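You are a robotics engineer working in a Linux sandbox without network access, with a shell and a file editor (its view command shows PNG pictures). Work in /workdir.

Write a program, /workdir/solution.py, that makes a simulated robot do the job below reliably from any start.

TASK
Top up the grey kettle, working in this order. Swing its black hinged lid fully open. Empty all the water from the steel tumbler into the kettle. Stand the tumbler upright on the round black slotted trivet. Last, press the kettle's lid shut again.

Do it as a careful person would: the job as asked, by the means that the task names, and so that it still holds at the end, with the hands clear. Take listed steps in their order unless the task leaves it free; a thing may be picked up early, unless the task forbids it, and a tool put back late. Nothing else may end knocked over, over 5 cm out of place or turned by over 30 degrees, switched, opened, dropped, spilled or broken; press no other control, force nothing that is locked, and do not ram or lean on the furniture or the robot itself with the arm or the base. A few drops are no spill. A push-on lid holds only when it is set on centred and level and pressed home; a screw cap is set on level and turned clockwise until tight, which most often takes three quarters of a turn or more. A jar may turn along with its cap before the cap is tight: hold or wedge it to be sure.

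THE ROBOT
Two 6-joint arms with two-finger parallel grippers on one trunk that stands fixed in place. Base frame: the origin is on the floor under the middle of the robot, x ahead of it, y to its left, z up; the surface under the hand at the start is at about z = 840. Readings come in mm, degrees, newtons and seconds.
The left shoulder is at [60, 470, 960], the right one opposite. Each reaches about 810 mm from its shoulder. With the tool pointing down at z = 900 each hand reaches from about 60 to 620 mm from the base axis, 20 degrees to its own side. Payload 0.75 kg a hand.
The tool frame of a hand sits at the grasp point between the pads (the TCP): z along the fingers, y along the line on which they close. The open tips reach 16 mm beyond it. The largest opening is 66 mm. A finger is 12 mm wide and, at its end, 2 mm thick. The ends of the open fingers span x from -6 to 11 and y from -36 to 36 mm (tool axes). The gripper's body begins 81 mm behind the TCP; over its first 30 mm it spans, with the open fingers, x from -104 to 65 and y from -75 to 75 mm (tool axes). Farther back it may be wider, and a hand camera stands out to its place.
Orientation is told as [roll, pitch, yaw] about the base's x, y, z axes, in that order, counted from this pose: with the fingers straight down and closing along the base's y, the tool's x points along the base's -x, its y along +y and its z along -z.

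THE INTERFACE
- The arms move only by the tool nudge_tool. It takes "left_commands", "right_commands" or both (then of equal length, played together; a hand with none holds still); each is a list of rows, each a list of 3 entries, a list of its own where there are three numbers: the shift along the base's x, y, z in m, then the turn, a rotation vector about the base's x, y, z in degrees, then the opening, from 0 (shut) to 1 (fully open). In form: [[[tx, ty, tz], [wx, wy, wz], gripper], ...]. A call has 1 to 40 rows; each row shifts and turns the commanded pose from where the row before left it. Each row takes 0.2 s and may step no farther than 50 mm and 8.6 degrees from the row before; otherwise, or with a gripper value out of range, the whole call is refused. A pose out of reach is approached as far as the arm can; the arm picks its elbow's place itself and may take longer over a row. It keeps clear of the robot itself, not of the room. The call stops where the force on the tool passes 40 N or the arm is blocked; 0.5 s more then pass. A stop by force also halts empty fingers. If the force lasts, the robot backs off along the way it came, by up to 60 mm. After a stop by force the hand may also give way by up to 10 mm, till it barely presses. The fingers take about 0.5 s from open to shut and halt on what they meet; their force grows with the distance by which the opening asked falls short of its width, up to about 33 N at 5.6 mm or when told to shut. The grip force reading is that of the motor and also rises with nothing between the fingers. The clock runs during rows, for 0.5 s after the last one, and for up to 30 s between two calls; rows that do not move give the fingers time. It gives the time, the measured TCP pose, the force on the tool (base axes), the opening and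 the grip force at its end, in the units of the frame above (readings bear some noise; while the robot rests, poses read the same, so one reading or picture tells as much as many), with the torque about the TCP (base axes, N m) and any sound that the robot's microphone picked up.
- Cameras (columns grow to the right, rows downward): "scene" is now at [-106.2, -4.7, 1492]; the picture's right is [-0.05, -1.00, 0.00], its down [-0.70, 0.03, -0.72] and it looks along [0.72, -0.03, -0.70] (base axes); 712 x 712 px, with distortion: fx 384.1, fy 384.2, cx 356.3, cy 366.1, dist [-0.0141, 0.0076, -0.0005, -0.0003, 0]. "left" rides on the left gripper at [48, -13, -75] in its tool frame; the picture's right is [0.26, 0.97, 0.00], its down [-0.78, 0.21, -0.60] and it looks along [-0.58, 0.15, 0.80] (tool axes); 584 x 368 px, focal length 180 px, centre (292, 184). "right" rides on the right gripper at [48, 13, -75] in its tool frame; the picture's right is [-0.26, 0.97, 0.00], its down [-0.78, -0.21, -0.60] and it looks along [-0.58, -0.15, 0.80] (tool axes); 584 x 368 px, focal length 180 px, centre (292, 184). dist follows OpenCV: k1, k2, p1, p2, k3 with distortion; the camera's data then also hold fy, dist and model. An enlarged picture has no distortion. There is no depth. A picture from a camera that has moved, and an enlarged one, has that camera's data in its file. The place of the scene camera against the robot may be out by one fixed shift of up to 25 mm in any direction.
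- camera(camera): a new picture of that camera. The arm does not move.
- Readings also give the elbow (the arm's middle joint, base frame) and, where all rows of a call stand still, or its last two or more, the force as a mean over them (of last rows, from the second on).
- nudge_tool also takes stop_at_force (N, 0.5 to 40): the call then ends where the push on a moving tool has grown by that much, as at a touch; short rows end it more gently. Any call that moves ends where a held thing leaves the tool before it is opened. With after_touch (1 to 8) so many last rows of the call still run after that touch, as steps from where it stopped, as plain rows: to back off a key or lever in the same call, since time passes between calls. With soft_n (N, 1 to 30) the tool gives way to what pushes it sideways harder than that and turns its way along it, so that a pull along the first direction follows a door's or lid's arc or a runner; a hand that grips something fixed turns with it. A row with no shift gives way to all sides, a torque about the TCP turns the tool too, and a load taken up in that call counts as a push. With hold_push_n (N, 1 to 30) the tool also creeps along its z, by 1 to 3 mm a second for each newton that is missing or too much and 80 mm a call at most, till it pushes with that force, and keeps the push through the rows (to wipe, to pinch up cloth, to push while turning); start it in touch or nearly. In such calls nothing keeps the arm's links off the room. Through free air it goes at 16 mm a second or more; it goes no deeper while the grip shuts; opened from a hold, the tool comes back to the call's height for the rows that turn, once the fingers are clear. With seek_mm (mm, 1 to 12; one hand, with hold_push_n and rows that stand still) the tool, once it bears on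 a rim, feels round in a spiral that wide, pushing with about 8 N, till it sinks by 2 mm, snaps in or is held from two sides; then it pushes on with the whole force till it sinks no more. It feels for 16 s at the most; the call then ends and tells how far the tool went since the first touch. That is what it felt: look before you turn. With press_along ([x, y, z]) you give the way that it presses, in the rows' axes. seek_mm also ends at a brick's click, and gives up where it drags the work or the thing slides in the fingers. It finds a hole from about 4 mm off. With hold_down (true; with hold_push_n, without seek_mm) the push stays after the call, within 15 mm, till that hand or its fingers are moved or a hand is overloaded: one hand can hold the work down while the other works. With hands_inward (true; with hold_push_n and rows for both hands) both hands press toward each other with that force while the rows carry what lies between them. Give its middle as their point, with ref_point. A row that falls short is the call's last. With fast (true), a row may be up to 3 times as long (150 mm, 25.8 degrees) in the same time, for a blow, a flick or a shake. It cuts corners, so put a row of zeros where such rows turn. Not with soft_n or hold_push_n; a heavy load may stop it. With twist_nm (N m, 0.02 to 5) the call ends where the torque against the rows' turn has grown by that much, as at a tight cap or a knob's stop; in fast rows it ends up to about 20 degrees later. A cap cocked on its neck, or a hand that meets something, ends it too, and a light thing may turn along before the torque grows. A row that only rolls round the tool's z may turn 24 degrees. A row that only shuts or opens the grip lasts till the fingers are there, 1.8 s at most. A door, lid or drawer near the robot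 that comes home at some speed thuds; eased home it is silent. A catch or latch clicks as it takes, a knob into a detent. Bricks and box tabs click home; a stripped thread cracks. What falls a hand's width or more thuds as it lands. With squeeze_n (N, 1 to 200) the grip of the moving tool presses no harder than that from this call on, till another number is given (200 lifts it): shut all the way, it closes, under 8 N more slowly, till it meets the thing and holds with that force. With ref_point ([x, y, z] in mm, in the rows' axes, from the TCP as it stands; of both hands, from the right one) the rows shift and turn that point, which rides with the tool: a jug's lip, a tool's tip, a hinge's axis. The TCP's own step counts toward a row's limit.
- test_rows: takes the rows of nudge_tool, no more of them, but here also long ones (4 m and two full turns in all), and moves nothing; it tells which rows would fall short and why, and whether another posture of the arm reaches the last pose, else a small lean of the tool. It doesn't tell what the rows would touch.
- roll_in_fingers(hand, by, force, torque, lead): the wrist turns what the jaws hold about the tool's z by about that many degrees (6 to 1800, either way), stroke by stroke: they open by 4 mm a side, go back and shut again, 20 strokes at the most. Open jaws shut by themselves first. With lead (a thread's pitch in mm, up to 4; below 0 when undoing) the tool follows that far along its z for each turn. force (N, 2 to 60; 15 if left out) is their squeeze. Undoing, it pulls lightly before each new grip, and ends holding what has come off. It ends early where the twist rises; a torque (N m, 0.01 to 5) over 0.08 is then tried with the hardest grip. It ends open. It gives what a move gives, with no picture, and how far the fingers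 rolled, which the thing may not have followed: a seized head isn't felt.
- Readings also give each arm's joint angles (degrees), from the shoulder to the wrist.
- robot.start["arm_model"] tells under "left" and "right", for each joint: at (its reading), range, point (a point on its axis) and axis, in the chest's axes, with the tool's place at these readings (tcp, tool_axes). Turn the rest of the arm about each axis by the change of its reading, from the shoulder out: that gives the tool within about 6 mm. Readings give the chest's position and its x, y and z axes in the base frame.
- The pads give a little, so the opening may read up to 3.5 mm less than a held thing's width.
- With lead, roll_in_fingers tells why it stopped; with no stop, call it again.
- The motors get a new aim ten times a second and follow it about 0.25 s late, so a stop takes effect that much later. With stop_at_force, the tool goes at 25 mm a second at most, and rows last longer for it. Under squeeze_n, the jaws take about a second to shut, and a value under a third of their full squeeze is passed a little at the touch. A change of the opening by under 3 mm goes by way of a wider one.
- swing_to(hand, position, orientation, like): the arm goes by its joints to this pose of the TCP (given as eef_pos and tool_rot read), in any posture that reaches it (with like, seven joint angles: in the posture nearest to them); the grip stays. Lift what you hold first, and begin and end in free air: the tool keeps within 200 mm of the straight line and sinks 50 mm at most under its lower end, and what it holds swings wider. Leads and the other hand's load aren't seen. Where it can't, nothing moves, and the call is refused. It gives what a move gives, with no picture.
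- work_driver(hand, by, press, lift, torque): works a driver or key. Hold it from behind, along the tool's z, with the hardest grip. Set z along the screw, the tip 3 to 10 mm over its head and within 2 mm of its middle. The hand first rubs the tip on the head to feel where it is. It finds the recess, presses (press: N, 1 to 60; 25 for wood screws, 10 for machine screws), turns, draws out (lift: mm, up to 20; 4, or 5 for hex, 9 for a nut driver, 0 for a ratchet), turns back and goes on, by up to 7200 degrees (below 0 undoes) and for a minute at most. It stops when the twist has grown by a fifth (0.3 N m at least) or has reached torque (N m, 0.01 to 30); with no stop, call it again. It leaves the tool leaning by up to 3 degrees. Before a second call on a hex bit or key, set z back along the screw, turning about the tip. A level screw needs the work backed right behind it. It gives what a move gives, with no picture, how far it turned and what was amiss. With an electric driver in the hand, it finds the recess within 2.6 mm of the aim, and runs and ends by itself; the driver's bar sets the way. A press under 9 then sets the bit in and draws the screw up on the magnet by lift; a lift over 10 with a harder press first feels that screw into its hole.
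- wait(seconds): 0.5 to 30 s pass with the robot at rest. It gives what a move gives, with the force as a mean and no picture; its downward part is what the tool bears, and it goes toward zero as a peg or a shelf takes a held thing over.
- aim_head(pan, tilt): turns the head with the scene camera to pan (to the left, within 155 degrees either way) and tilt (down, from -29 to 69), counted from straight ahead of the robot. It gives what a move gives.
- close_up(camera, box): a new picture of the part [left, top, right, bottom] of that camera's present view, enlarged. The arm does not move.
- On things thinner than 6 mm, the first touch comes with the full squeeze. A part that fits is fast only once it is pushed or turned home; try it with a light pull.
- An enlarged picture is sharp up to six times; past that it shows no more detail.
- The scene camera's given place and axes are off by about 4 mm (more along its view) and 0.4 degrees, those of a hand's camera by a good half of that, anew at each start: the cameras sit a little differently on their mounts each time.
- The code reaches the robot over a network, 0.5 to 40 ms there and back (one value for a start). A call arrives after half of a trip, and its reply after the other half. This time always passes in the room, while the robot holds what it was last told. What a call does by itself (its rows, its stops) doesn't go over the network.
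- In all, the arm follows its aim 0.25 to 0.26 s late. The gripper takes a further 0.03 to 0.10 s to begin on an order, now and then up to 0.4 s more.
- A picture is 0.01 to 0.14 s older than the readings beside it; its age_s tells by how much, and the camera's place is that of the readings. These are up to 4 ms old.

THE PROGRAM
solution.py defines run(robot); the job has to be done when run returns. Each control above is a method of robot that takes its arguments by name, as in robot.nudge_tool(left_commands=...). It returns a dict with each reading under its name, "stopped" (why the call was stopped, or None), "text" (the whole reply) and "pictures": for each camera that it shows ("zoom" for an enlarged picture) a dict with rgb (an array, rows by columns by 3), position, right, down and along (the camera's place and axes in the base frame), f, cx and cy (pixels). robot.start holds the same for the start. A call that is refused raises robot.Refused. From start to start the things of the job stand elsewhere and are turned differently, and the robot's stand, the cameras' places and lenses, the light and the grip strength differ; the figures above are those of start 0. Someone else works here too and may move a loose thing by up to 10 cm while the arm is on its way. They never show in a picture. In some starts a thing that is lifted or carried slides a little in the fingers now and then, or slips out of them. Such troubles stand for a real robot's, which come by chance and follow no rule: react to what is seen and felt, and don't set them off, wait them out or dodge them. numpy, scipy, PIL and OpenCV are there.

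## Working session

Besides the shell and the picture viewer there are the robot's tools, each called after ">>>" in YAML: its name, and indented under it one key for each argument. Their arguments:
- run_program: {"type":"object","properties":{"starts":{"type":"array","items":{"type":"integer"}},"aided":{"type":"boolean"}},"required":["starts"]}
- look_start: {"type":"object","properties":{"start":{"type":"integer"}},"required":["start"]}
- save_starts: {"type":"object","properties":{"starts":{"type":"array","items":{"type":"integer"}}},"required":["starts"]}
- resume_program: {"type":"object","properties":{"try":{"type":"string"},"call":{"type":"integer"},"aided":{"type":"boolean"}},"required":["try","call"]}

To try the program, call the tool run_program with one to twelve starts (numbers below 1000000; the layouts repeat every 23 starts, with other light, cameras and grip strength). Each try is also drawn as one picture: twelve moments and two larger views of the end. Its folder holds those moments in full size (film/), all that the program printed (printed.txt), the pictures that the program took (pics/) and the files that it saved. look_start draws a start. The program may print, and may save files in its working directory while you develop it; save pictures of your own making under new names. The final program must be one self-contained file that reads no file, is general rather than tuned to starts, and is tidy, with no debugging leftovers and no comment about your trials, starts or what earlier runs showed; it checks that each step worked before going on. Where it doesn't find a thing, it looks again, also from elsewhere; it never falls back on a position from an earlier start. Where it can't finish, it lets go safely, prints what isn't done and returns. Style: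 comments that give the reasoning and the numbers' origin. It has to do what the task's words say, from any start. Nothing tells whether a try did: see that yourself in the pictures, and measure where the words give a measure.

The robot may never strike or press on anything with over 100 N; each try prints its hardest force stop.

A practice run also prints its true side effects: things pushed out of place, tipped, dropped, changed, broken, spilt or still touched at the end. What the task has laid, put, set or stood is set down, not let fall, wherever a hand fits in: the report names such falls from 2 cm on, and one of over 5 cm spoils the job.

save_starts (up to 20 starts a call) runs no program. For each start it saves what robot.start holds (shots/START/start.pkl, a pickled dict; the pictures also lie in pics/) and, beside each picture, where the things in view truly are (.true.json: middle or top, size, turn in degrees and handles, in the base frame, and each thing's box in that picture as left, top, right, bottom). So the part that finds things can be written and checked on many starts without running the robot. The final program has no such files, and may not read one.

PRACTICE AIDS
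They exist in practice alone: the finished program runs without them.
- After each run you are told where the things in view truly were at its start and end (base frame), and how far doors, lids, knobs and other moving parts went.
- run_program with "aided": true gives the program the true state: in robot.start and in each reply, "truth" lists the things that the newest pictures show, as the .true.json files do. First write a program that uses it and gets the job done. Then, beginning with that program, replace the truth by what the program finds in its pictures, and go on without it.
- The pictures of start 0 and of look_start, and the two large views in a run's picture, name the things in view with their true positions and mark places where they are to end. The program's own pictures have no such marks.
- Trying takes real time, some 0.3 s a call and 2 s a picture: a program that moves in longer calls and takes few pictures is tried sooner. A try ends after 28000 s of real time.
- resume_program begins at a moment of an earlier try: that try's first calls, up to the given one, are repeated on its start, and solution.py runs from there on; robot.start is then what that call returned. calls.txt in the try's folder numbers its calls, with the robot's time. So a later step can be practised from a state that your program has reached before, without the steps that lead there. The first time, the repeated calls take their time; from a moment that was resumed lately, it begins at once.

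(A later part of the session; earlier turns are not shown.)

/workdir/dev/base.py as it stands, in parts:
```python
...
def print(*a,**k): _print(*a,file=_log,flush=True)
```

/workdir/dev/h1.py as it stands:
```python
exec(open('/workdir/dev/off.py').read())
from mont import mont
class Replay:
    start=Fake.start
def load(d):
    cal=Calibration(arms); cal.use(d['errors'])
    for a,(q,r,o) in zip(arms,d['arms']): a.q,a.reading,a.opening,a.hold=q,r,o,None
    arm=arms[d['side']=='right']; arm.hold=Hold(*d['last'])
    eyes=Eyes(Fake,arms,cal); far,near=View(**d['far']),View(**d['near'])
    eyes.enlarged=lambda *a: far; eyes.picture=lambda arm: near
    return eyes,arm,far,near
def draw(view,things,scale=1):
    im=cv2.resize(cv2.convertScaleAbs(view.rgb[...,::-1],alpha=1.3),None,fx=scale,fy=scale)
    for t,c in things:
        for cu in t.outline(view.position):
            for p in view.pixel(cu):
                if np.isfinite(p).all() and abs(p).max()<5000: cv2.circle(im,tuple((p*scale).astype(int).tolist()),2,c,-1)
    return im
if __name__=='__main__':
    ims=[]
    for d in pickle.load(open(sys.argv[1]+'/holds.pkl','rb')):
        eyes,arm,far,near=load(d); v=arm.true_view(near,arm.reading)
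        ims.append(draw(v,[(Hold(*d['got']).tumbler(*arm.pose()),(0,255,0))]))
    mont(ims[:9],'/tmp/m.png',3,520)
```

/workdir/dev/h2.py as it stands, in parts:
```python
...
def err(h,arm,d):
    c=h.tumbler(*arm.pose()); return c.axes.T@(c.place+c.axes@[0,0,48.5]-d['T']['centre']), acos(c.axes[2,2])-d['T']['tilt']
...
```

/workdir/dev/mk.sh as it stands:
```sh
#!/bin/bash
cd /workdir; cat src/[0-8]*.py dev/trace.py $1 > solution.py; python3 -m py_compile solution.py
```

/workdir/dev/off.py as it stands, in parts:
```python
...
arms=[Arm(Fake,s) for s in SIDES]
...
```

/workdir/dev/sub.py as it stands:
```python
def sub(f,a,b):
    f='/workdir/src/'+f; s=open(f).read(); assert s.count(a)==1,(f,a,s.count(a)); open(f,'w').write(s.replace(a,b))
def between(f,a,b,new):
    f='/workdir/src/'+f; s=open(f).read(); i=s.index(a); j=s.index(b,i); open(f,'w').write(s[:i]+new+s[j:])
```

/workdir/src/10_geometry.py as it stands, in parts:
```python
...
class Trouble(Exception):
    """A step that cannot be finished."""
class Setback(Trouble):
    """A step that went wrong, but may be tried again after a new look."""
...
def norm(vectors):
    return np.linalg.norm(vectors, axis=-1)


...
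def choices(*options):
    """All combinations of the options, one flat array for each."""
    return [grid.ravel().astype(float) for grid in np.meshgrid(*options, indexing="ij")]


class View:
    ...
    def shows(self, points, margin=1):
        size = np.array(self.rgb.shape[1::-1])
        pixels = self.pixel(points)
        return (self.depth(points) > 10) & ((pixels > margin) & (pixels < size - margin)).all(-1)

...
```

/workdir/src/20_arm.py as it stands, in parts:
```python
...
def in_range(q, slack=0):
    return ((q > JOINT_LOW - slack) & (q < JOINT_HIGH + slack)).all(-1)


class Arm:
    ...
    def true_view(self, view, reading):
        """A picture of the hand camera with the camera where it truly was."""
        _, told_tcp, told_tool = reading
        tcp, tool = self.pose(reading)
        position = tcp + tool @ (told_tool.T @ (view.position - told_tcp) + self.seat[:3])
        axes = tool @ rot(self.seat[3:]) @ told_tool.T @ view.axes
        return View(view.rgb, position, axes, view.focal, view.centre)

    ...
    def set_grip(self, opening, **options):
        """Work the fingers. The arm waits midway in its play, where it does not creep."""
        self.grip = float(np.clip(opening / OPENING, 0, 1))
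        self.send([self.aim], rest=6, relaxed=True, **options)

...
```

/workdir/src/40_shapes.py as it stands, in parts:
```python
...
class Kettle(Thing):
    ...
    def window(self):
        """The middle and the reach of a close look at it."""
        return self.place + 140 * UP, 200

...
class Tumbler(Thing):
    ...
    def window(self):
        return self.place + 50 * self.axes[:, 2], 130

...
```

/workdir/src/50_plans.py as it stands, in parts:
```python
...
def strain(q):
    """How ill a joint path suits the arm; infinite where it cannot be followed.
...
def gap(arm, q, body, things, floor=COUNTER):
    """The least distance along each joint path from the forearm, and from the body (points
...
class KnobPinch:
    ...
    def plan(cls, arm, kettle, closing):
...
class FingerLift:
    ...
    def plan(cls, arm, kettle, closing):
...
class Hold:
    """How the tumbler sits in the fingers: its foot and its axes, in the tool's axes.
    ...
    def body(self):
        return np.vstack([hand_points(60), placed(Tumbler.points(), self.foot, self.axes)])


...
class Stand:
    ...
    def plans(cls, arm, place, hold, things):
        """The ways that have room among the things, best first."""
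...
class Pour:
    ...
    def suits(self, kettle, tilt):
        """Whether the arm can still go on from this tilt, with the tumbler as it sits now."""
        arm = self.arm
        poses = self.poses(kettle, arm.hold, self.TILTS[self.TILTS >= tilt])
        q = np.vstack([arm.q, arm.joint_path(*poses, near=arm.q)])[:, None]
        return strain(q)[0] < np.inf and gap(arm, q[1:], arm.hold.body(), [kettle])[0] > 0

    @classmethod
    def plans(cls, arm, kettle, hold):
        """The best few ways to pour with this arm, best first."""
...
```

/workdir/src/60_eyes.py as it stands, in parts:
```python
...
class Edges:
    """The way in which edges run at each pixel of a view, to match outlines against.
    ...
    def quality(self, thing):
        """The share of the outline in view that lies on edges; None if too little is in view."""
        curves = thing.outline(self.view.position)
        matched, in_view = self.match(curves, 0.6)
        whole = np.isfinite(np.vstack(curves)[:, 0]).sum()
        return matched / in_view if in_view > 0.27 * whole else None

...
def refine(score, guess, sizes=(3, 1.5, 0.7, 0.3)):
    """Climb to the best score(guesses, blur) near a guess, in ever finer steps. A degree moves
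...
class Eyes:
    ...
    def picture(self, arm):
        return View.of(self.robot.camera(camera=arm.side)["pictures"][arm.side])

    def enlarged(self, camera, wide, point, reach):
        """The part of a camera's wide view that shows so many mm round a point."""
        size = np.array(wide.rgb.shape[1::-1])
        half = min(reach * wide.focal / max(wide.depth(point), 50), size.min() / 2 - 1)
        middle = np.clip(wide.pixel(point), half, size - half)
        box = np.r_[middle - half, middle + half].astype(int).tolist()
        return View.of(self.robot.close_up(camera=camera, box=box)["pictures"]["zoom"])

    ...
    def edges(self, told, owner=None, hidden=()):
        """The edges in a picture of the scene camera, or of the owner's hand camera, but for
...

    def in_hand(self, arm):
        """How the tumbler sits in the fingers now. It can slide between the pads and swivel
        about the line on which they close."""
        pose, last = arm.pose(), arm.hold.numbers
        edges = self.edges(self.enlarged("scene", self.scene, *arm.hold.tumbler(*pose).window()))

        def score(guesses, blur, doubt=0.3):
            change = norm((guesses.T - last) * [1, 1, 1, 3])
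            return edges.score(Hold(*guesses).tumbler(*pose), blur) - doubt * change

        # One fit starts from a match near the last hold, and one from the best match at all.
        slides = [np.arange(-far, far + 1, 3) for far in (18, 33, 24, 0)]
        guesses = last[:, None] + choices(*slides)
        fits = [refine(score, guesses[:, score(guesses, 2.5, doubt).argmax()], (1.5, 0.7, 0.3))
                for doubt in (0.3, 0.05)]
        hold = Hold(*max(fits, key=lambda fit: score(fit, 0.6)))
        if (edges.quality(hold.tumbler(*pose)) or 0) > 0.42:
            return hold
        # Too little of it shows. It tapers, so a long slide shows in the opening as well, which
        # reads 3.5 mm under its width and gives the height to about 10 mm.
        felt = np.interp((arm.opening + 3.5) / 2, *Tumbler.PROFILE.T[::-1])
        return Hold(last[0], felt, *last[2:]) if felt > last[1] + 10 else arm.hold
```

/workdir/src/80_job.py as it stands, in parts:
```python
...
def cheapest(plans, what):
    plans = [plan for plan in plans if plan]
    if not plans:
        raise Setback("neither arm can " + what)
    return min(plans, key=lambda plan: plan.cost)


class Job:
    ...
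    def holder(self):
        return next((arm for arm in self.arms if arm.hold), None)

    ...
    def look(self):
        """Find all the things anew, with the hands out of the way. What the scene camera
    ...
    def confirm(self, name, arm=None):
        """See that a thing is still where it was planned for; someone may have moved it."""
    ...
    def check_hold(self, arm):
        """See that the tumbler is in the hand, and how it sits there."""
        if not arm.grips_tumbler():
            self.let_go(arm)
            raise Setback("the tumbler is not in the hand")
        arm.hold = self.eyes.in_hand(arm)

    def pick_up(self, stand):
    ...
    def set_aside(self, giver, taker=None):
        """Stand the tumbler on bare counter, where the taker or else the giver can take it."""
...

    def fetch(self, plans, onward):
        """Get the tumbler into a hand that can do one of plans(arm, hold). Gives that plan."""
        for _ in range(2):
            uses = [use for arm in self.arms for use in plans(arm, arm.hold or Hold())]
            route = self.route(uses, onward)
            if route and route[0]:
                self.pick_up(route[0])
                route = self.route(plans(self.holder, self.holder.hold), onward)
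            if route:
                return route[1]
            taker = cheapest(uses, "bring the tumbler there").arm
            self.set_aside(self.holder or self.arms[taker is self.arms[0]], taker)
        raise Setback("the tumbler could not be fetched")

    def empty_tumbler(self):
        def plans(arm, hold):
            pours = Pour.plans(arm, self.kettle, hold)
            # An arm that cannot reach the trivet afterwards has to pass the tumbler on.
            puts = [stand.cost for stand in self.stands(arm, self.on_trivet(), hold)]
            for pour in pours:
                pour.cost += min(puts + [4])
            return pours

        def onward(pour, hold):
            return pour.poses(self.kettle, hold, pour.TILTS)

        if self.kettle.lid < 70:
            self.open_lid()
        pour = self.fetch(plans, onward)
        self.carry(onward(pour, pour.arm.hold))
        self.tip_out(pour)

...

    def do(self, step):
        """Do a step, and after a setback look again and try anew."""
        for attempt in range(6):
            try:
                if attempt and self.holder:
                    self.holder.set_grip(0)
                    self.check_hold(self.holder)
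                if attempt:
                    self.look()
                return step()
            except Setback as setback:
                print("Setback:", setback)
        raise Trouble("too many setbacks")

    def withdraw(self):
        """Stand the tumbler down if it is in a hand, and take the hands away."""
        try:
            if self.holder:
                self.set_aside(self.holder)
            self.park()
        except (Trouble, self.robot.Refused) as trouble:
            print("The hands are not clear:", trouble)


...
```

```bash
cd /workdir && cp -r src dev/src_v1 && cat > /tmp/ed.py <<'EOF'
exec(open('/workdir/dev/sub.py').read())
between('60_eyes.py','    def in_hand(self, arm):','        # Too little of it shows.','''    def in_hand(self, arm):
        """How the tumbler sits in the fingers now. It can slide between the pads and swivel
        about the line on which they close. The hand hides much of it from the scene camera,
        and the hand camera sees only its lower end, so both pictures are matched at once."""
        pose, last = arm.pose(), arm.hold.numbers
        far = self.edges(self.enlarged("scene", self.scene, *arm.hold.tumbler(*pose).window()))
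        near = Edges(arm.true_view(self.picture(arm), arm.reading), [])

        def score(guesses, blur):
            tumbler = Hold(*guesses).tumbler(*pose)
            change = norm((guesses.T - last) * [1, 1, 1, 3])
            return far.score(tumbler, blur) + near.score(tumbler, blur) - 0.2 * change

        # The fits start from the last hold and from the four best matches that differ.
        guesses = last[:, None] + choices(*[np.arange(-by, by + 1, 3) for by in (18, 33, 24, 0)])
        scores, starts = score(guesses, 1.5), [last]
        for _ in range(4):
            starts.append(guesses[:, scores.argmax()])
            scores[norm(guesses.T - starts[-1]) < 7] = -np.inf
        fits = [refine(score, start, (1.5, 0.7, 0.3)) for start in starts]
        hold = Hold(*max(fits, key=lambda fit: score(fit, 0.6)))
        # In the hand camera, a true hold matches by 0.37 to 0.6 and a wrong one by about 0.3.
        tumbler = hold.tumbler(*pose)
        if (near.quality(tumbler) or 0) > 0.33 or (far.quality(tumbler) or 0) > 0.42:
            return hold
''')
between('80_job.py','    def fetch(self, plans, onward):','    def empty_tumbler(self):','''    def fetch(self, plans, onward):
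        """Get the tumbler into a hand that can do one of plans(arm, hold). Gives that plan.

        Where it is in the wrong hand, or sits badly in the right one, it is stood down and
        taken anew.
        """
        for _ in range(2):
            uses = [use for arm in self.arms for use in plans(arm, Hold())]
            route = None if self.holder else self.route(uses, onward)
            if route:
                self.pick_up(route[0])
            if self.holder:
                route = self.route(plans(self.holder, self.holder.hold), onward)
            if route:
                return route[1]
            taker = cheapest(uses, "bring the tumbler there").arm
            self.set_aside(self.holder or self.arms[taker is self.arms[0]], taker)
        raise Setback("the tumbler could not be fetched")

''')
sub('80_job.py','''        pour = self.fetch(plans, onward)
        self.carry''','''        pour = self.fetch(plans, onward)
        self.confirm("kettle")
        self.carry''')
between('80_job.py','    def do(self, step):','    def withdraw(self):','''    def do(self, step):
        """Do a step, and after a setback look again and try anew. Every third try begins with
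        empty hands, since it may be the hold on the tumbler that is in the way."""
        for attempt in range(8):
            try:
                if attempt and self.holder:
                    self.holder.set_grip(0)
                    self.check_hold(self.holder)
                    if attempt % 3 == 0:
                        self.set_aside(self.holder)
                if attempt:
                    self.look()
                return step()
            except Setback as setback:
                print("Setback:", setback)
        raise Trouble("too many setbacks")

''')
sub('50_plans.py','''        return strain(q)[0] < np.inf and gap(arm, q[1:], arm.hold.body(), [kettle])[0] > 0
''','''        # Close by the straight wrist a slide of 1 mm makes the rolls race, which only takes time.
        return (in_range(q, 3).all() and abs(np.diff(q, axis=0)).max() < 60
                and gap(arm, q[1:], arm.hold.body(), [kettle])[0] > 0)
''')
EOF
python3 /tmp/ed.py && cat src/[0-8]*.py > /tmp/v2.py && python3 -m py_compile /tmp/v2.py && cat dev/off.py dev/h2.py | head -80; cat dev/lint.py
```

```text
import sys,glob,pickle,time
sys.path.insert(0,'/workdir/dev')
from layouts import L
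exec(''.join(open(f).read() for f in sorted(glob.glob('/workdir/src/[1-8]*.py'))))
np.set_printoptions(precision=1,suppress=True,linewidth=200)
class Fake:
    start=pickle.load(open('/workdir/shots/0/start.pkl','rb'))
arms=[Arm(Fake,s) for s in SIDES]
def lay(s):
    d=L[s]; y=d['yaw']; o=np.array(d['pivot'])-61.5*vec(cos(y),sin(y),0)
    return Kettle(o[0],o[1],y+180),Tumbler(*d['cup'][:2]),Trivet(*d['trivet'][:2])
import json
def loadview(f,err=np.zeros(6)):
    p=json.load(open(f.replace('.png','.json'))); p['rgb']=cv2.imread(f)[...,::-1].copy(); return View.of(p).moved(np.array(err,float))
def chart(v,O,ex,ey,xr,yr,s=4,step=10,gain=1.5):
    xs=np.arange(xr[0],xr[1],1/s)+.5/s; ys=np.arange(yr[1],yr[0],-1/s)-.5/s
    X=np.array(O)+xs[None,:,None]*np.array(ex)+ys[:,None,None]*np.array(ey)
    im=v.sample(cv2.convertScaleAbs(v.rgb[...,::-1],alpha=gain),X)
    for x in range(-400,400,step):
        for y in range(-400,400,step):
            u,w=int((x-xr[0])*s),int((yr[1]-y)*s); big=x%50==0 and y%50==0
            cv2.circle(im,(u,w),2 if big else 1,(0,0,255) if big else (0,255,0),-1)
            if big: cv2.putText(im,f'{x},{y}',(u+3,w-3),0,.4,(0,255,255),1)
    return im
exec(open('/workdir/dev/h1.py').read().split("if __name__")[0])
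def joint(self,arm,W=1.0,use=(0,1),doubts=(0.3,0.05)):
    pose,last=arm.pose(),arm.hold.numbers
    views=[self.edges(self.enlarged("scene", self.scene, *arm.hold.tumbler(*pose).window())), Edges(arm.true_view(self.picture(arm),arm.reading),[])]
    def score(guesses,blur,doubt=0.3):
        change=norm((guesses.T-last)*[1,1,1,3]); t=Hold(*guesses).tumbler(*pose)
        return sum([1,W][i]*views[i].score(t,blur) for i in use)-doubt*change
    slides=[np.arange(-far,far+1,3) for far in (18,33,24,0)]
    guesses=last[:,None]+choices(*slides)
    fits=[refine(score,guesses[:,score(guesses,2.5,doubt).argmax()],(1.5,0.7,0.3)) for doubt in doubts]
    hold=Hold(*max(fits,key=lambda f:score(f,0.6))); t=hold.tumbler(*pose)
    return hold,[v.quality(t) for v in views]
def err(h,arm,d):
    c=h.tumbler(*arm.pose()); return c.axes.T@(c.place+c.axes@[0,0,48.5]-d['T']['centre']), acos(c.axes[2,2])-d['T']['tilt']
if __name__=='__main__':
  for f in sorted(glob.glob('runs/03[56]_*/holds.pkl')):
    print(f)
    for d in pickle.load(open(f,'rb')):
        eyes,arm,far,near=load(d); t=time.process_time()
        h,q=joint(eyes,arm); t=time.process_time()-t; n,_=joint(eyes,arm,use=(1,))
        print(' ',d['n'],'real',d['real'][:3],'old',d['got'][:3],'near',n.numbers[:3],'both',h.numbers,'q',*[None if x is None else round(float(x),2) for x in q],'e',*[np.round(x,1) for x in err(h,arm,d)])
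import ast,builtins,symtable,re,sys
src=open('solution.py').read(); tree=ast.parse(src)
top=symtable.symtable(src,'s','exec'); glob={s.get_name() for s in top.get_symbols() if s.is_assigned() or s.is_imported() or s.is_namespace()}
def walk(t):
    for s in t.get_symbols():
        n=s.get_name()
        if s.is_global() and s.is_referenced() and n not in glob and not hasattr(builtins,n): print('undefined',n,'in',t.get_name())
        if t.get_type()=='function' and s.is_local() and not s.is_referenced() and n not in('_','self','cls','.0'):
            if not any(n in [x.get_name() for x in c.get_symbols()] for c in t.get_children()): print('unused local',n,'in',t.get_name())
    for c in t.get_children(): walk(c)
walk(top)
names=set()
for n in ast.walk(tree):
    if isinstance(n,(ast.FunctionDef,ast.ClassDef)): names.add(n.name)
    if isinstance(n,ast.Attribute) and isinstance(n.ctx,ast.Store): names.add(n.attr)
    if isinstance(n,ast.Name) and isinstance(n.ctx,ast.Store) and n.id.isupper(): names.add(n.id)
loads={n.id for n in ast.walk(tree) if isinstance(n,ast.Name) and isinstance(n.ctx,ast.Load)}|{n.attr for n in ast.walk(tree) if isinstance(n,ast.Attribute) and isinstance(n.ctx,ast.Load)}
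print('never read:',sorted(names-loads))
```

```bash
cd /workdir && ls runs/03[56]_*/holds.pkl | wc -l && cat > dev/h6.py <<'EOF'
exec(open('/workdir/dev/h2.py').read().rsplit('if __name__',1)[0])
DATA=[(f.split('/')[1],d) for f in sorted(glob.glob('runs/03[5-9]_*/holds.pkl')) for d in pickle.load(open(f,'rb'))]
t=time.process_time(); E=[]
for f,d in DATA:
    eyes,arm,far,near=load(d); h=eyes.in_hand(arm); e,a=err(h,arm,d); E.append(np.r_[e,a])
    if norm(e)>8.5 or abs(a)>2.5: print(' ',f,d['n'],'real',d['real'][:3],'last',d['last'][:3],'got',h.numbers,'e',e,round(a,1))
print(len(DATA),'cpu',(time.process_time()-t)/len(DATA),'abs err 50/95/100',np.percentile(abs(np.array(E)),[50,95,100],axis=0))
EOF
python3 dev/h6.py
```

```text
8
  036_start78 171 real [10.  41.5 40.5] last [10.2 40.5 40.1] got [10.5 40.9 38.9 -1.1] e [-9.2  4.7 -1.5] 0.5
  036_start78 175 real [10.  41.5 40.5] last [10.2 40.5 40.1] got [10.2 40.5 39.4 -0.8] e [-8.1  6.5  2.6] -0.0
  036_start78 184 real [10.  41.5 40.5] last [10.2 40.5 40.1] got [ 9.4 42.  41.2  0. ] e [-7.4  1.7  5.8] -0.3
  036_start87 188 real [11.  45.7 41.7] last [10.1 45.3 39.3] got [10.8 45.  39.8 -1.3] e [10.8 -1.3  2.6] -1.6
  036_start87 193 real [11.  45.7 41.7] last [10.1 45.3 39.3] got [11.1 45.  39.5 -1.3] e [10.6 -0.9  2.2] -1.9
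  036_start87 196 real [11.  45.7 41.7] last [10.1 45.3 39.3] got [11.1 44.7 39.2 -0.9] e [10.1 -1.7  2.6] -1.9
  036_start87 201 real [11.  45.7 41.7] last [10.1 45.3 39.3] got [11.5 44.2 38.7 -1. ] e [10.2 -1.5  3.1] -1.7
  036_start87 204 real [11.  45.7 41.7] last [10.1 45.3 39.3] got [11.9 44.3 38.6 -1.3] e [ 9.8 -0.9  3. ] -1.4
  036_start87 209 real [11.  45.7 41.7] last [10.1 45.3 39.3] got [11.6 44.3 38.6 -1.3] e [ 9.7 -0.8  3. ] -1.3
  036_start87 212 real [11.  45.7 41.7] last [10.1 45.3 39.3] got [11.6 44.3 38.6 -1.3] e [ 9.7 -0.5  3.1] -1.3
  036_start87 217 real [11.  45.7 41.7] last [10.1 45.3 39.3] got [11.6 44.3 38.6 -1.3] e [ 9.7 -1.4  3.3] -1.4
  036_start87 220 real [11.  45.7 41.7] last [10.1 45.3 39.3] got [11.5 44.2 38.7 -1.3] e [ 9.9 -0.8  3.3] -1.4
60 cpu 0.29852919098333336 abs err 50/95/100 [[ 2.6  1.4  0.8  0.5]
 [10.1  4.8  3.1  1.6]
 [10.8  8.3  5.8  1.9]]
```

```bash
cd /workdir && (cat dev/collect.py; echo "OFFSET=True") > /tmp/x.py; dev/mk.sh /tmp/x.py; wc -l solution.py
```

```text
2087 solution.py
```

```bash
cd /workdir && ls runs/036_start87; grep -v '^      ' runs/036_start87/log.txt 2>/dev/null | cut -c1-260 | head -60 || true; grep -v '^      ' runs/036_start87/printed.txt | cut -c1-260 | head -60
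```

```text
calls.txt
film
film.png
holds.pkl
log.txt
moves.pkl
pics
printed.txt
solution.py
> calibrate call 0 t 0.0
   gauge -16.0
  look 13 kettle [574.4  37.1 840. ] h353.9 lid0.1 (err [-2.8  2.5  0. ] h-0.1 lid-0.0) trivet [ 456.2 -178.5  840. ] (err [-3.8  1.5]) cup [283.1 -64.6 840. ] (err [-3.9  2.4  0.5] tilt 0) cpu 1.4
   sightings 21 [11, 10] worst misfit 0.34
   errors [9.03, -3.0, -13.92, 0.22, 0.08, -0.36, -1.45, 0.2, -0.34, 2.62, -3.32, 0.53, 0.07, 0.15, -3.38, 1.4, 1.12, -0.78, -0.68, 3.81, 0.02, 0.08, 0.04, -1.66, 0.02, 0.03, 3.4, -0.28, 2.35, 0.21, -0.06, 1.93, -0.92, 0.83, -3.22, -3.35, 0.46, -0.0, -0.12, 0.
  look 115 kettle [584.6  31.9 840. ] h353.5 lid0.6 (err [ 7.4 -2.7  0. ] h-0.5 lid-0.0) trivet [ 464.  -182.7  840. ] (err [ 4.  -2.7]) cup [292.1 -68.  840. ] (err [ 5.1 -1.   0.5] tilt 0) cpu 0.7
> swing_by_knob KnobPinch{'arm': 'left', 'turn': 120.0, 'lean': 70.0, 'swivel': 0.0, 'cost': 2.9} False call 115 t 132.9
  confirm 120 left kettle [583.1  29.3 842.5] h353.5 lid0.6 (err [ 5.9 -5.3  2.5] h-0.5 lid-0.0)
    settle left calls 0 e 61 left [ 0.9  0.7 -0.5] 0.5 z [-0.5] 
    settle left calls 0 e 57 left [ 0.3 -0.2 -0.3] 0.4 z [-0.3] 
  look 134 kettle [584.8  31.5 840. ] h353.1 lid72.5 (err [ 7.6 -3.1  0. ] h-0.9 lid75.3) trivet [ 464.  -182.7  840. ] (err [ 4.  -2.7]) cup [292.1 -68.  840. ] (err [ 5.1 -1.   0.5] tilt 0) cpu 0.8
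> swing_by_knob KnobPinch{'arm': 'left', 'turn': 120.0, 'lean': 70.0, 'swivel': 0.0, 'cost': 2.9} False call 134 t 167.1
   ! refused 137 swing_to it found no way there; nothing moved
   ! off the path left q [ -17.8   -5.3   92.3   25.4   -4.5 -100.3] meant [-17.7  -5.   92.8  23.7  -3.6 -98.2] tcp error [-3.6 -2.1 10. ] call 138
   ! refused 139 swing_to it found no way there; nothing moved
  confirm 143 left kettle [580.7  31.5 842.2] h353.1 lid72.5 (err [ 3.5 -3.1  2.2] h-0.9 lid75.3)
    settle left calls 2 e 92 left [ 0.4 -0.2  0.1] 0.1 z [-4.1 -2.   0.1] 
    settle left calls 0 e 89 left [-0.1  1.2  1.2] 0.4 z [1.2] 
  look 160 kettle [584.3  33.  840. ] h352.2 lid79.7 (err [ 7.3 -3.5  0. ] h-0.8 lid82.0) trivet [ 464.  -182.7  840. ] (err [ 4.  -2.7]) cup [292.1 -68.  840. ] (err [ 5.1 -1.   0.5] tilt 0) cpu 0.9
> empty_tumbler call 160 t 203.5
> fetch   call 160 t 203.5
INJECT hold [11.  45.7 41.7  0. ]
> pick_up Stand{'arm': 'left', 'place': [292.1, -68.0, 840.0], 'heading': -66.4, 'cost': 0.0} call 160 t 203.5
  confirm 165  cup [292.1 -68.  840. ] (err [ 5.1 -1.   0.5] tilt 0)
    settle left calls 1 e 112 left [-0.  -0.4  0.5] 0.3 z [4.5 0.5] 
  confirm 169 left cup [291.1 -69.1 841.5] (err [ 4.1 -2.1  2. ] tilt 0)
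    settle left calls 1 e 105 left [ 0.7  0.4 -1.2] 0.2 z [-3.1 -1.2] 
  hold 176 [ 7.  55.1 28.   0. ] open 58.4 tilt 13.9 err [ 6.9  2.1 -5.3] true tilt 1
<  fetch Pour{'arm': 'left', 'heading': -39.7, 'way': -129.7, 'drift': 0.0, 'aim': [0.0, 18.0, 0.0], 'heights': [198.0, 178.8, 159.6, 154.2, 153.2, 154.5, 157.8, 156.8, 157.8, 161.0, 163.3, 161.6], 'cost': 13.0}
  hold 180 [10.1 45.3 39.3 -2.1] open 58.2 tilt 11.2 err [ 8.1  3.2 -0.4] true tilt 13
> tip_out Pour{'arm': 'left', 'heading': -39.7, 'way': -129.7, 'drift': 0.0, 'aim': [0.0, 18.0, 0.0], 'heights': [198.0, 178.8, 159.6, 154.2, 153.2, 154.5, 157.8, 156.8, 157.8, 161.0, 163.3, 161.6], 'cost': 13.0} call 180 t 238.5
  confirm 181  kettle [584.3  33.  840. ] h352.2 lid79.7 (err [ 7.3 -3.5  0. ] h-0.8 lid82.0)
<! tip_out raised Setback('the tumbler has slid in the fingers') call 182
<! empty_tumbler raised Setback('the tumbler has slid in the fingers') call 182
  hold 185 [10.1 45.3 39.3 -2.1] open 58.2 tilt 11.4 err [ 8.5  3.1 -0.6] true tilt 13
  hold 188 [10.1 45.3 39.3 -2.1] open 58.1 tilt 0.2 err [11.5 -0.5  2.5] true tilt 2
  look 190 kettle [584.2  33.  840. ] h352.2 lid79.4 (err [ 7.2 -3.5  0. ] h-0.8 lid82.0) trivet [ 464.  -182.7  840. ] (err [ 4.  -2.7]) cpu 0.8
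> empty_tumbler call 190 t 249.1
> fetch   call 190 t 249.1
<! fetch raised Setback('neither arm can bring the tumbler there') call 190
<! empty_tumbler raised Setback('neither arm can bring the tumbler there') call 190
  hold 193 [10.1 45.3 39.3 -2.1] open 58.0 tilt 0.2 err [11.6 -0.1  2. ] true tilt 2
  hold 196 [10.1 45.3 39.3 -2.1] open 58.0 tilt 0.1 err [11.1 -0.5  2. ] true tilt 2
  look 198 kettle [584.2  33.  840. ] h352.2 lid79.4 (err [ 7.2 -3.5  0. ] h-0.8 lid82.0) trivet [ 464.  -182.7  840. ] (err [ 4.  -2.7]) cpu 0.8
> empty_tumbler call 198 t 253.4
> fetch   call 198 t 253.4
<! fetch raised Setback('neither arm can bring the tumbler there') call 198
<! empty_tumbler raised Setback('neither arm can bring the tumbler there') call 198
  hold 201 [10.1 45.3 39.3 -2.1] open 58.0 tilt 0.3 err [11.6 -0.4  1.8] true tilt 2
  hold 204 [10.1 45.3 39.3 -2.1] open 58.0 tilt 0.3 err [11.6 -0.1  1.7] true tilt 2
  look 206 kettle [584.2  33.  840. ] h352.2 lid79.4 (err [ 7.2 -3.5  0. ] h-0.8 lid82.0) trivet [ 464.  -182.7  840. ] (err [ 4.  -2.7]) cpu 0.8
> empty_tumbler call 206 t 257.7
> fetch   call 206 t 257.7
<! fetch raised Setback('neither arm can bring the tumbler there') call 206
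<! empty_tumbler raised Setback('neither arm can bring the tumbler there') call 206
  hold 209 [10.1 45.3 39.3 -2.1] open 58.0 tilt 0.3 err [11.2  0.   1.7] true tilt 2
  hold 212 [10.1 45.3 39.3 -2.1] open 58.0 tilt 0.3 err [11.2  0.3  1.8] true tilt 2
  look 214 kettle [584.2  33.  840. ] h352.2 lid79.4 (err [ 7.2 -3.5  0. ] h-0.8 lid82.0) trivet [ 464.  -182.7  840. ] (err [ 4.  -2.7]) cpu 0.8
> empty_tumbler call 214 t 262.0
> fetch   call 214 t 262.0
Setback: the tumbler has slid in the fingers
Setback: neither arm can bring the tumbler there
Setback: neither arm can bring the tumbler there
Setback: neither arm can bring the tumbler there
Setback: neither arm can bring the tumbler there
Setback: neither arm can bring the tumbler there
Stopped: too many setbacks. Not done: emptying the tumbler into the kettle, standing the tumbler on the trivet, pressing the lid shut
```

>>> run_program:
  starts: [87]
  aided: true

```text
start 87: the program ran to its end; ended at 621 s after 451 calls; force stops 0; side effects: none; picture: runs/037_start87/film.png
truly, at the start (base frame, mm): kettle lid middle [574.0, 35.0, 1039.0], turned to -0.0 degrees (shut 0.0, open 82.0); steel tumbler middle [287.0, -67.0, 888.0], turned -156.0 degrees; kettle middle [546.0, 38.0, 938.0], turned 174.0 degrees; trivet top [460.0, -180.0, 858.0], turned -90.0 degrees; water bowl middle [620.0, 400.0, 872.0], turned -90.0 degrees; trivet middle [460.0, -180.0, 849.0], turned -90.0 degrees; small steel bowl middle [580.0, 650.0, 858.0], turned -90.0 degrees
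truly, at the end (base frame, mm): kettle lid middle [573.0, 35.0, 1039.0], turned to -0.0 degrees (shut 0.0, open 82.0); steel tumbler middle [461.0, -182.0, 906.0], turned -154.0 degrees; kettle middle [545.0, 39.0, 938.0], turned 174.0 degrees; trivet top [460.0, -180.0, 858.0], turned -90.0 degrees; water bowl middle [620.0, 400.0, 872.0], turned -90.0 degrees; small steel bowl middle [580.0, 650.0, 858.0], turned -90.0 degrees; trivet middle [460.0, -180.0, 849.0], turned -90.0 degrees
truly, parts that move: kettle lid turns from 0 (shut) to 82 (open) degrees: -0 at the start, -0 to 82 on the way, -0 at the end; kettle switch turns from 0 (shut) to 14 (open) degrees: -0 at the start, -0 to -0 on the way, 0 at the end; top drawer slides from 0 (shut) to 465 (open) mm: 0 at the start, 0 to 0 on the way, 0 at the end; gas cock turns from 0 (shut) to 90 (open) degrees: -0 at the start, -0 to -0 on the way, -0 at the end; right burner knob turns from 0 (shut) to 170 (open) degrees: 0 at the start, 0 to 0 on the way, 0 at the end; second drawer slides from 0 (shut) to 465 (open) mm: 0 at the start, 0 to 0 on the way, 0 at the end
Setback: the tumbler could not be fetched
Setback: the tumbler could not be fetched
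Done.
```

```bash
cd /workdir && grep -v '^      ' runs/037_start87/log.txt | grep -v '^    settle' | cut -c1-230 | tail -n +10
```

```text
> empty_tumbler call 133 t 165.0
> fetch   call 133 t 165.0
INJECT hold [11.  45.7 41.7  0. ]
> pick_up Stand{'arm': 'left', 'place': [291.8, -68.0, 840.0], 'heading': -66.5, 'cost': 0.0} call 133 t 165.0
  confirm 138  cup [291.8 -68.  840. ] (err [ 4.8 -1.   0.5] tilt 0)
  confirm 142 left cup [292.2 -68.7 841.5] (err [ 5.2 -1.7  2. ] tilt 0)
  hold 150 [12.2 45.1 40.9 -0.3] open 59.0 tilt 1.0 err [1.9 2.7 1.9] true tilt 0
> set_aside left left call 150 t 188.7
> put_down Stand{'arm': 'left', 'place': [305.7, -148.1, 840.0], 'heading': -68.1, 'cost': 0.0} call 150 t 188.7
  hold 154 [11.9 45.7 41.5 -0.3] open 59.0 tilt 0.6 err [1.5 2.7 0.6] true tilt 1
> lower left  call 154 t 195.0
<  lower True
  look 169 kettle [584.3  31.8 840. ] h353.4 lid79.7 (err [ 7.1 -2.8  0. ] h-0.6 lid82.0) trivet [ 464.  -182.6  840. ] (err [ 4.  -2.6]) cup [ 309.  -149.9  840. ] (err [ 4.  -0.9  0.5] tilt 0) cpu 0.7
INJECT hold [ 6.  44.  38.2  0. ]
> pick_up Stand{'arm': 'left', 'place': [309.0, -149.9, 840.0], 'heading': -67.9, 'cost': 0.0} call 169 t 216.8
  confirm 174  cup [ 309.  -149.9  840. ] (err [ 4.  -0.9  0.5] tilt 0)
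  confirm 179 left cup [ 309.  -149.2  840.8] (err [ 4.  -0.2  1.3] tilt 0)
  hold 187 [ 6.6 44.6 38.2 -0.3] open 57.1 tilt 0.6 err [1.8 2.5 0.4] true tilt 1
> set_aside left left call 187 t 241.4
> put_down Stand{'arm': 'left', 'place': [305.7, -148.1, 840.0], 'heading': -68.1, 'cost': 0.0} call 187 t 241.4
  hold 191 [ 6.6 44.9 38.2 -0.3] open 57.1 tilt 0.6 err [1.7 2.1 0.9] true tilt 1
> lower left  call 191 t 248.2
<  lower True
  look 205 kettle [584.3  31.8 840. ] h353.5 lid79.7 (err [ 7.1 -2.8  0. ] h-0.5 lid82.0) trivet [ 464.  -182.6  840. ] (err [ 4.  -2.6]) cup [ 308.3 -149.9  840. ] (err [ 4.3 -0.9  0.5] tilt 0) cpu 0.8
<! fetch raised Setback('the tumbler could not be fetched') call 205
<! empty_tumbler raised Setback('the tumbler could not be fetched') call 205
  look 208 kettle [584.3  31.8 840. ] h353.4 lid79.7 (err [ 7.1 -2.8  0. ] h-0.6 lid82.0) trivet [ 464.  -182.6  840. ] (err [ 4.  -2.6]) cup [ 308.3 -149.9  840. ] (err [ 4.3 -0.9  0.5] tilt 0) cpu 0.7
> empty_tumbler call 208 t 269.0
> fetch   call 208 t 269.0
INJECT hold [ 4.2 39.1 32.4  0. ]
> pick_up Stand{'arm': 'left', 'place': [308.3, -149.9, 840.0], 'heading': -68.0, 'cost': 0.0} call 208 t 269.0
  confirm 214  cup [ 308.3 -149.9  840. ] (err [ 4.3 -0.9  0.5] tilt 0)
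  confirm 220 left cup [ 303.4 -152.   841.8] (err [-0.6 -3.   2.3] tilt 0)
  hold 228 [ 4.8 38.7 32.9  0.7] open 56.7 tilt 0.3 err [2.1 1.3 0.8] true tilt 2
> set_aside left left call 228 t 296.8
> put_down Stand{'arm': 'left', 'place': [305.7, -148.1, 840.0], 'heading': -68.1, 'cost': 0.0} call 228 t 296.8
  hold 232 [ 5.5 39.4 31.9  0. ] open 56.7 tilt 0.7 err [2.4 2.  2.1] true tilt 1
> lower left  call 232 t 303.1
<  lower True
  look 246 kettle [584.3  31.8 840. ] h353.4 lid79.7 (err [ 7.1 -2.8  0. ] h-0.6 lid82.0) trivet [ 464.  -182.6  840. ] (err [ 4.  -2.6]) cup [ 305.4 -150.4  840. ] (err [ 4.4 -1.4  0.5] tilt 0) cpu 0.8
INJECT hold [ 6.4 45.9 40.7  0. ]
> pick_up Stand{'arm': 'left', 'place': [305.4, -150.4, 840.0], 'heading': -68.2, 'cost': 0.0} call 246 t 324.3
  confirm 251  cup [ 305.7 -150.4  840. ] (err [ 4.7 -1.4  0.5] tilt 0)
  confirm 257 left cup [ 304.7 -149.9  840.8] (err [ 3.7 -0.9  1.3] tilt 0)
  hold 264 [ 7.  45.4 39.6 -0.4] open 57.0 tilt 1.5 err [2.1 2.4 1.1] true tilt 1
> set_aside left left call 264 t 349.0
> put_down Stand{'arm': 'left', 'place': [305.7, -148.1, 840.0], 'heading': -68.1, 'cost': 0.0} call 264 t 349.0
  hold 268 [ 6.9 45.7 39.8 -0.3] open 57.0 tilt 0.6 err [2.  2.  1.3] true tilt 1
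> lower left  call 268 t 355.5
<  lower True
  look 282 kettle [584.3  31.8 840. ] h353.4 lid79.7 (err [ 7.1 -2.8  0. ] h-0.6 lid82.0) trivet [ 464.  -182.6  840. ] (err [ 4.  -2.6]) cup [ 307.9 -150.8  840. ] (err [ 3.9 -1.8  0.5] tilt 0) cpu 0.8
<! fetch raised Setback('the tumbler could not be fetched') call 282
<! empty_tumbler raised Setback('the tumbler could not be fetched') call 282
  look 285 kettle [584.3  31.8 840. ] h353.4 lid79.7 (err [ 7.1 -2.8  0. ] h-0.6 lid82.0) trivet [ 464.  -182.6  840. ] (err [ 4.  -2.6]) cup [ 307.9 -150.8  840. ] (err [ 3.9 -1.8  0.5] tilt 0) cpu 0.7
> empty_tumbler call 285 t 376.3
> fetch   call 285 t 376.3
INJECT hold [ 4.5 39.3 37.7  0. ]
> pick_up Stand{'arm': 'left', 'place': [307.9, -150.8, 840.0], 'heading': -68.0, 'cost': 0.0} call 285 t 376.3
  confirm 290  cup [ 307.9 -150.8  840. ] (err [ 3.9 -1.8  0.5] tilt 0)
  confirm 294 left cup [ 308.2 -150.8  841.2] (err [ 4.2 -1.8  1.7] tilt 0)
  hold 302 [ 6.  39.3 38.   0. ] open 56.3 tilt 0.1 err [1.8 1.4 0.2] true tilt 0
> set_aside left left call 302 t 400.6
> put_down Stand{'arm': 'left', 'place': [305.7, -148.1, 840.0], 'heading': -68.1, 'cost': 0.0} call 302 t 400.6
  hold 306 [ 6.4 40.4 36.9 -0.4] open 56.3 tilt 0.8 err [1.8 2.7 2.1] true tilt 1
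> lower left  call 306 t 407.2
<  lower True
  look 320 kettle [584.3  31.8 840. ] h353.4 lid79.7 (err [ 7.1 -2.8  0. ] h-0.6 lid82.0) trivet [ 464.  -182.6  840. ] (err [ 4.  -2.6]) cup [ 307.2 -151.4  840. ] (err [ 4.2 -1.4  0.5] tilt 0) cpu 0.7
INJECT hold [ 6.2 43.1 29.   0. ]
> pick_up Stand{'arm': 'left', 'place': [307.2, -151.4, 840.0], 'heading': -68.1, 'cost': 0.0} call 320 t 428.1
  confirm 326  cup [ 307.2 -151.4  840. ] (err [ 4.2 -1.4  0.5] tilt 0)
  confirm 330 left cup [ 308.1 -150.4  841.1] (err [ 5.1 -0.4  1.6] tilt 0)
  hold 337 [-4.5 41.3 29.1 -0.2] open 57.2 tilt 0.6 err [1.8 3.  1. ] true tilt 1
<  fetch Pour{'arm': 'left', 'heading': -29.8, 'way': -119.8, 'drift': 0.0, 'aim': [0.0, 18.0, 0.0], 'heights': [192.0, 172.8, 164.2, 161.8, 154.0, 150.5, 148.9, 151.9, 157.0, 161.2, 158.5, 148.9], 'cost': 11.5}
  confirm 338  kettle [584.3  31.8 840. ] h353.4 lid79.7 (err [ 7.1 -2.8  0. ] h-0.6 lid82.0)
  hold 343 [-4.5 41.3 29.4 -0.5] open 57.2 tilt 0.5 err [7.2 1.6 0.6] true tilt 1
> tip_out Pour{'arm': 'left', 'heading': -29.8, 'way': -119.8, 'drift': 0.0, 'aim': [0.0, 18.0, 0.0], 'heights': [192.0, 172.8, 164.2, 161.8, 154.0, 150.5, 148.9, 151.9, 157.0, 161.2, 158.5, 148.9], 'cost': 11.5} call 343 t 463.6
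  confirm 344  kettle [584.3  31.8 840. ] h353.4 lid79.7 (err [ 7.1 -2.8  0. ] h-0.6 lid82.0)
  hold 348 [-5.2 42.1 29.  -0.5] open 57.2 tilt 44.3 err [7.6 0.8 0.4] true tilt 44
  confirm 349  kettle [584.3  31.8 840. ] h353.4 lid79.7 (err [ 7.1 -2.8  0. ] h-0.6 lid82.0)
  hold 357 [-5.2 42.5 29.1 -0.1] open 57.0 tilt 108.0 err [ 7.5  1.  -0.1] true tilt 108
> fetch   call 358 t 489.7
> set_aside left right call 358 t 489.7
> put_down Stand{'arm': 'left', 'place': [330.4, -7.6, 840.0], 'heading': -60.3, 'cost': 0.0} call 358 t 489.7
  hold 362 [-4.2 41.8 29.4 -0.1] open 57.0 tilt 0.4 err [3.5 6.8 1.5] true tilt 1
> lower left  call 362 t 499.4
<  lower True
   ! off the path left q [-60.3  -3.8 129.5 -24.1  -4.7  20.3] meant [-59.8  -3.8 129.  -19.4  -4.4  15.5] tcp error [-2.3  1.2 -3.1] call 370
  look 376 kettle [584.3  31.8 840. ] h353.4 lid79.6 (err [ 7.1 -2.8  0. ] h-0.6 lid81.9) trivet [ 464.  -182.6  840. ] (err [ 4.  -2.6]) cup [336.1  -5.7 840. ] (err [ 6.1 -0.7  0.5] tilt 0) cpu 0.6
INJECT hold [ 7.2 43.  34.4  0. ]
> pick_up Stand{'arm': 'right', 'place': [336.1, -5.7, 840.0], 'heading': 59.5, 'cost': 0.0} call 376 t 520.8
  confirm 382  cup [336.1  -5.7 840. ] (err [ 6.1 -0.7  0.5] tilt 0)
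  confirm 386 right cup [336.4  -6.2 840.3] (err [ 6.4 -1.2  0.8] tilt 0)
  hold 394 [ 7.3 42.  33.9 -0.7] open 55.2 tilt 0.7 err [ 1.9 -5.9  0. ] true tilt 0
<  fetch Stand{'arm': 'right', 'place': [464.0, -182.6, 858.0], 'heading': 35.7, 'cost': 0.0}
> put_down Stand{'arm': 'right', 'place': [464.0, -182.6, 858.0], 'heading': 35.7, 'cost': 0.0} call 394 t 544.1
  hold 399 [ 7.  42.4 34.6  0. ] open 55.2 tilt 0.7 err [ 1.8 -5.2 -0. ] true tilt 0
  confirm 400  trivet [ 463.7 -182.3  840. ] (err [ 3.7 -2.3])
> lower right  call 400 t 546.6
<  lower True
   ! off the path right q [ 37.2 -13.6 132.1  -3.1   6.3  -2.8] meant [ 37.2 -13.7 131.6  -7.4   6.5   1.5] tcp error [-2.5  0.1 -3.8] call 408
  look 413 kettle [584.3  31.8 840. ] h353.4 lid79.4 (err [ 7.1 -2.8  0. ] h-0.6 lid81.9) trivet [ 463.7 -182.6  840. ] (err [ 3.7 -2.6]) cup [ 465.5 -184.9  858. ] (err [ 4.5 -2.9  0.5] tilt 0) cpu 0.7
> shut_lid call 413 t 566.9
> swing_by_knob KnobPinch{'arm': 'left', 'turn': 160.0, 'lean': 60.0, 'swivel': -40.0, 'cost': 3.1} True call 413 t 566.9
  confirm 419 left kettle [582.1  30.6 842.2] h353.4 lid79.4 (err [ 4.9 -4.   2.2] h-0.6 lid81.9)
   ! 426 nudge_tool None click [-4.8, 4.1, -4.0] [3.4, 0.0, 0.3]
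  look 432 kettle [583.9  32.1 840. ] h353.2 lid0.6 (err [ 6.7 -3.5  0. ] h-0.8 lid-0.0) trivet [ 463.7 -182.6  840. ] (err [ 3.7 -2.6]) cup [ 465.5 -184.9  858. ] (err [ 4.5 -2.9  0.5] tilt 0) cpu 0.8
  confirm 437  kettle [583.9  32.1 840. ] h353.2 lid0.6 (err [ 6.7 -3.5  0. ] h-0.8 lid-0.0)
> lower left  call 437 t 604.7
<  lower True
  look 451 kettle [583.7  32.1 840. ] h353.2 lid0.6 (err [ 6.5 -3.5  0. ] h-0.8 lid-0.0) trivet [ 463.7 -182.6  840. ] (err [ 3.7 -2.6]) cup [ 465.5 -184.9  858. ] (err [ 4.5 -2.9  0.5] tilt 0) cpu 0.6
END calls 451 t 620.5
```

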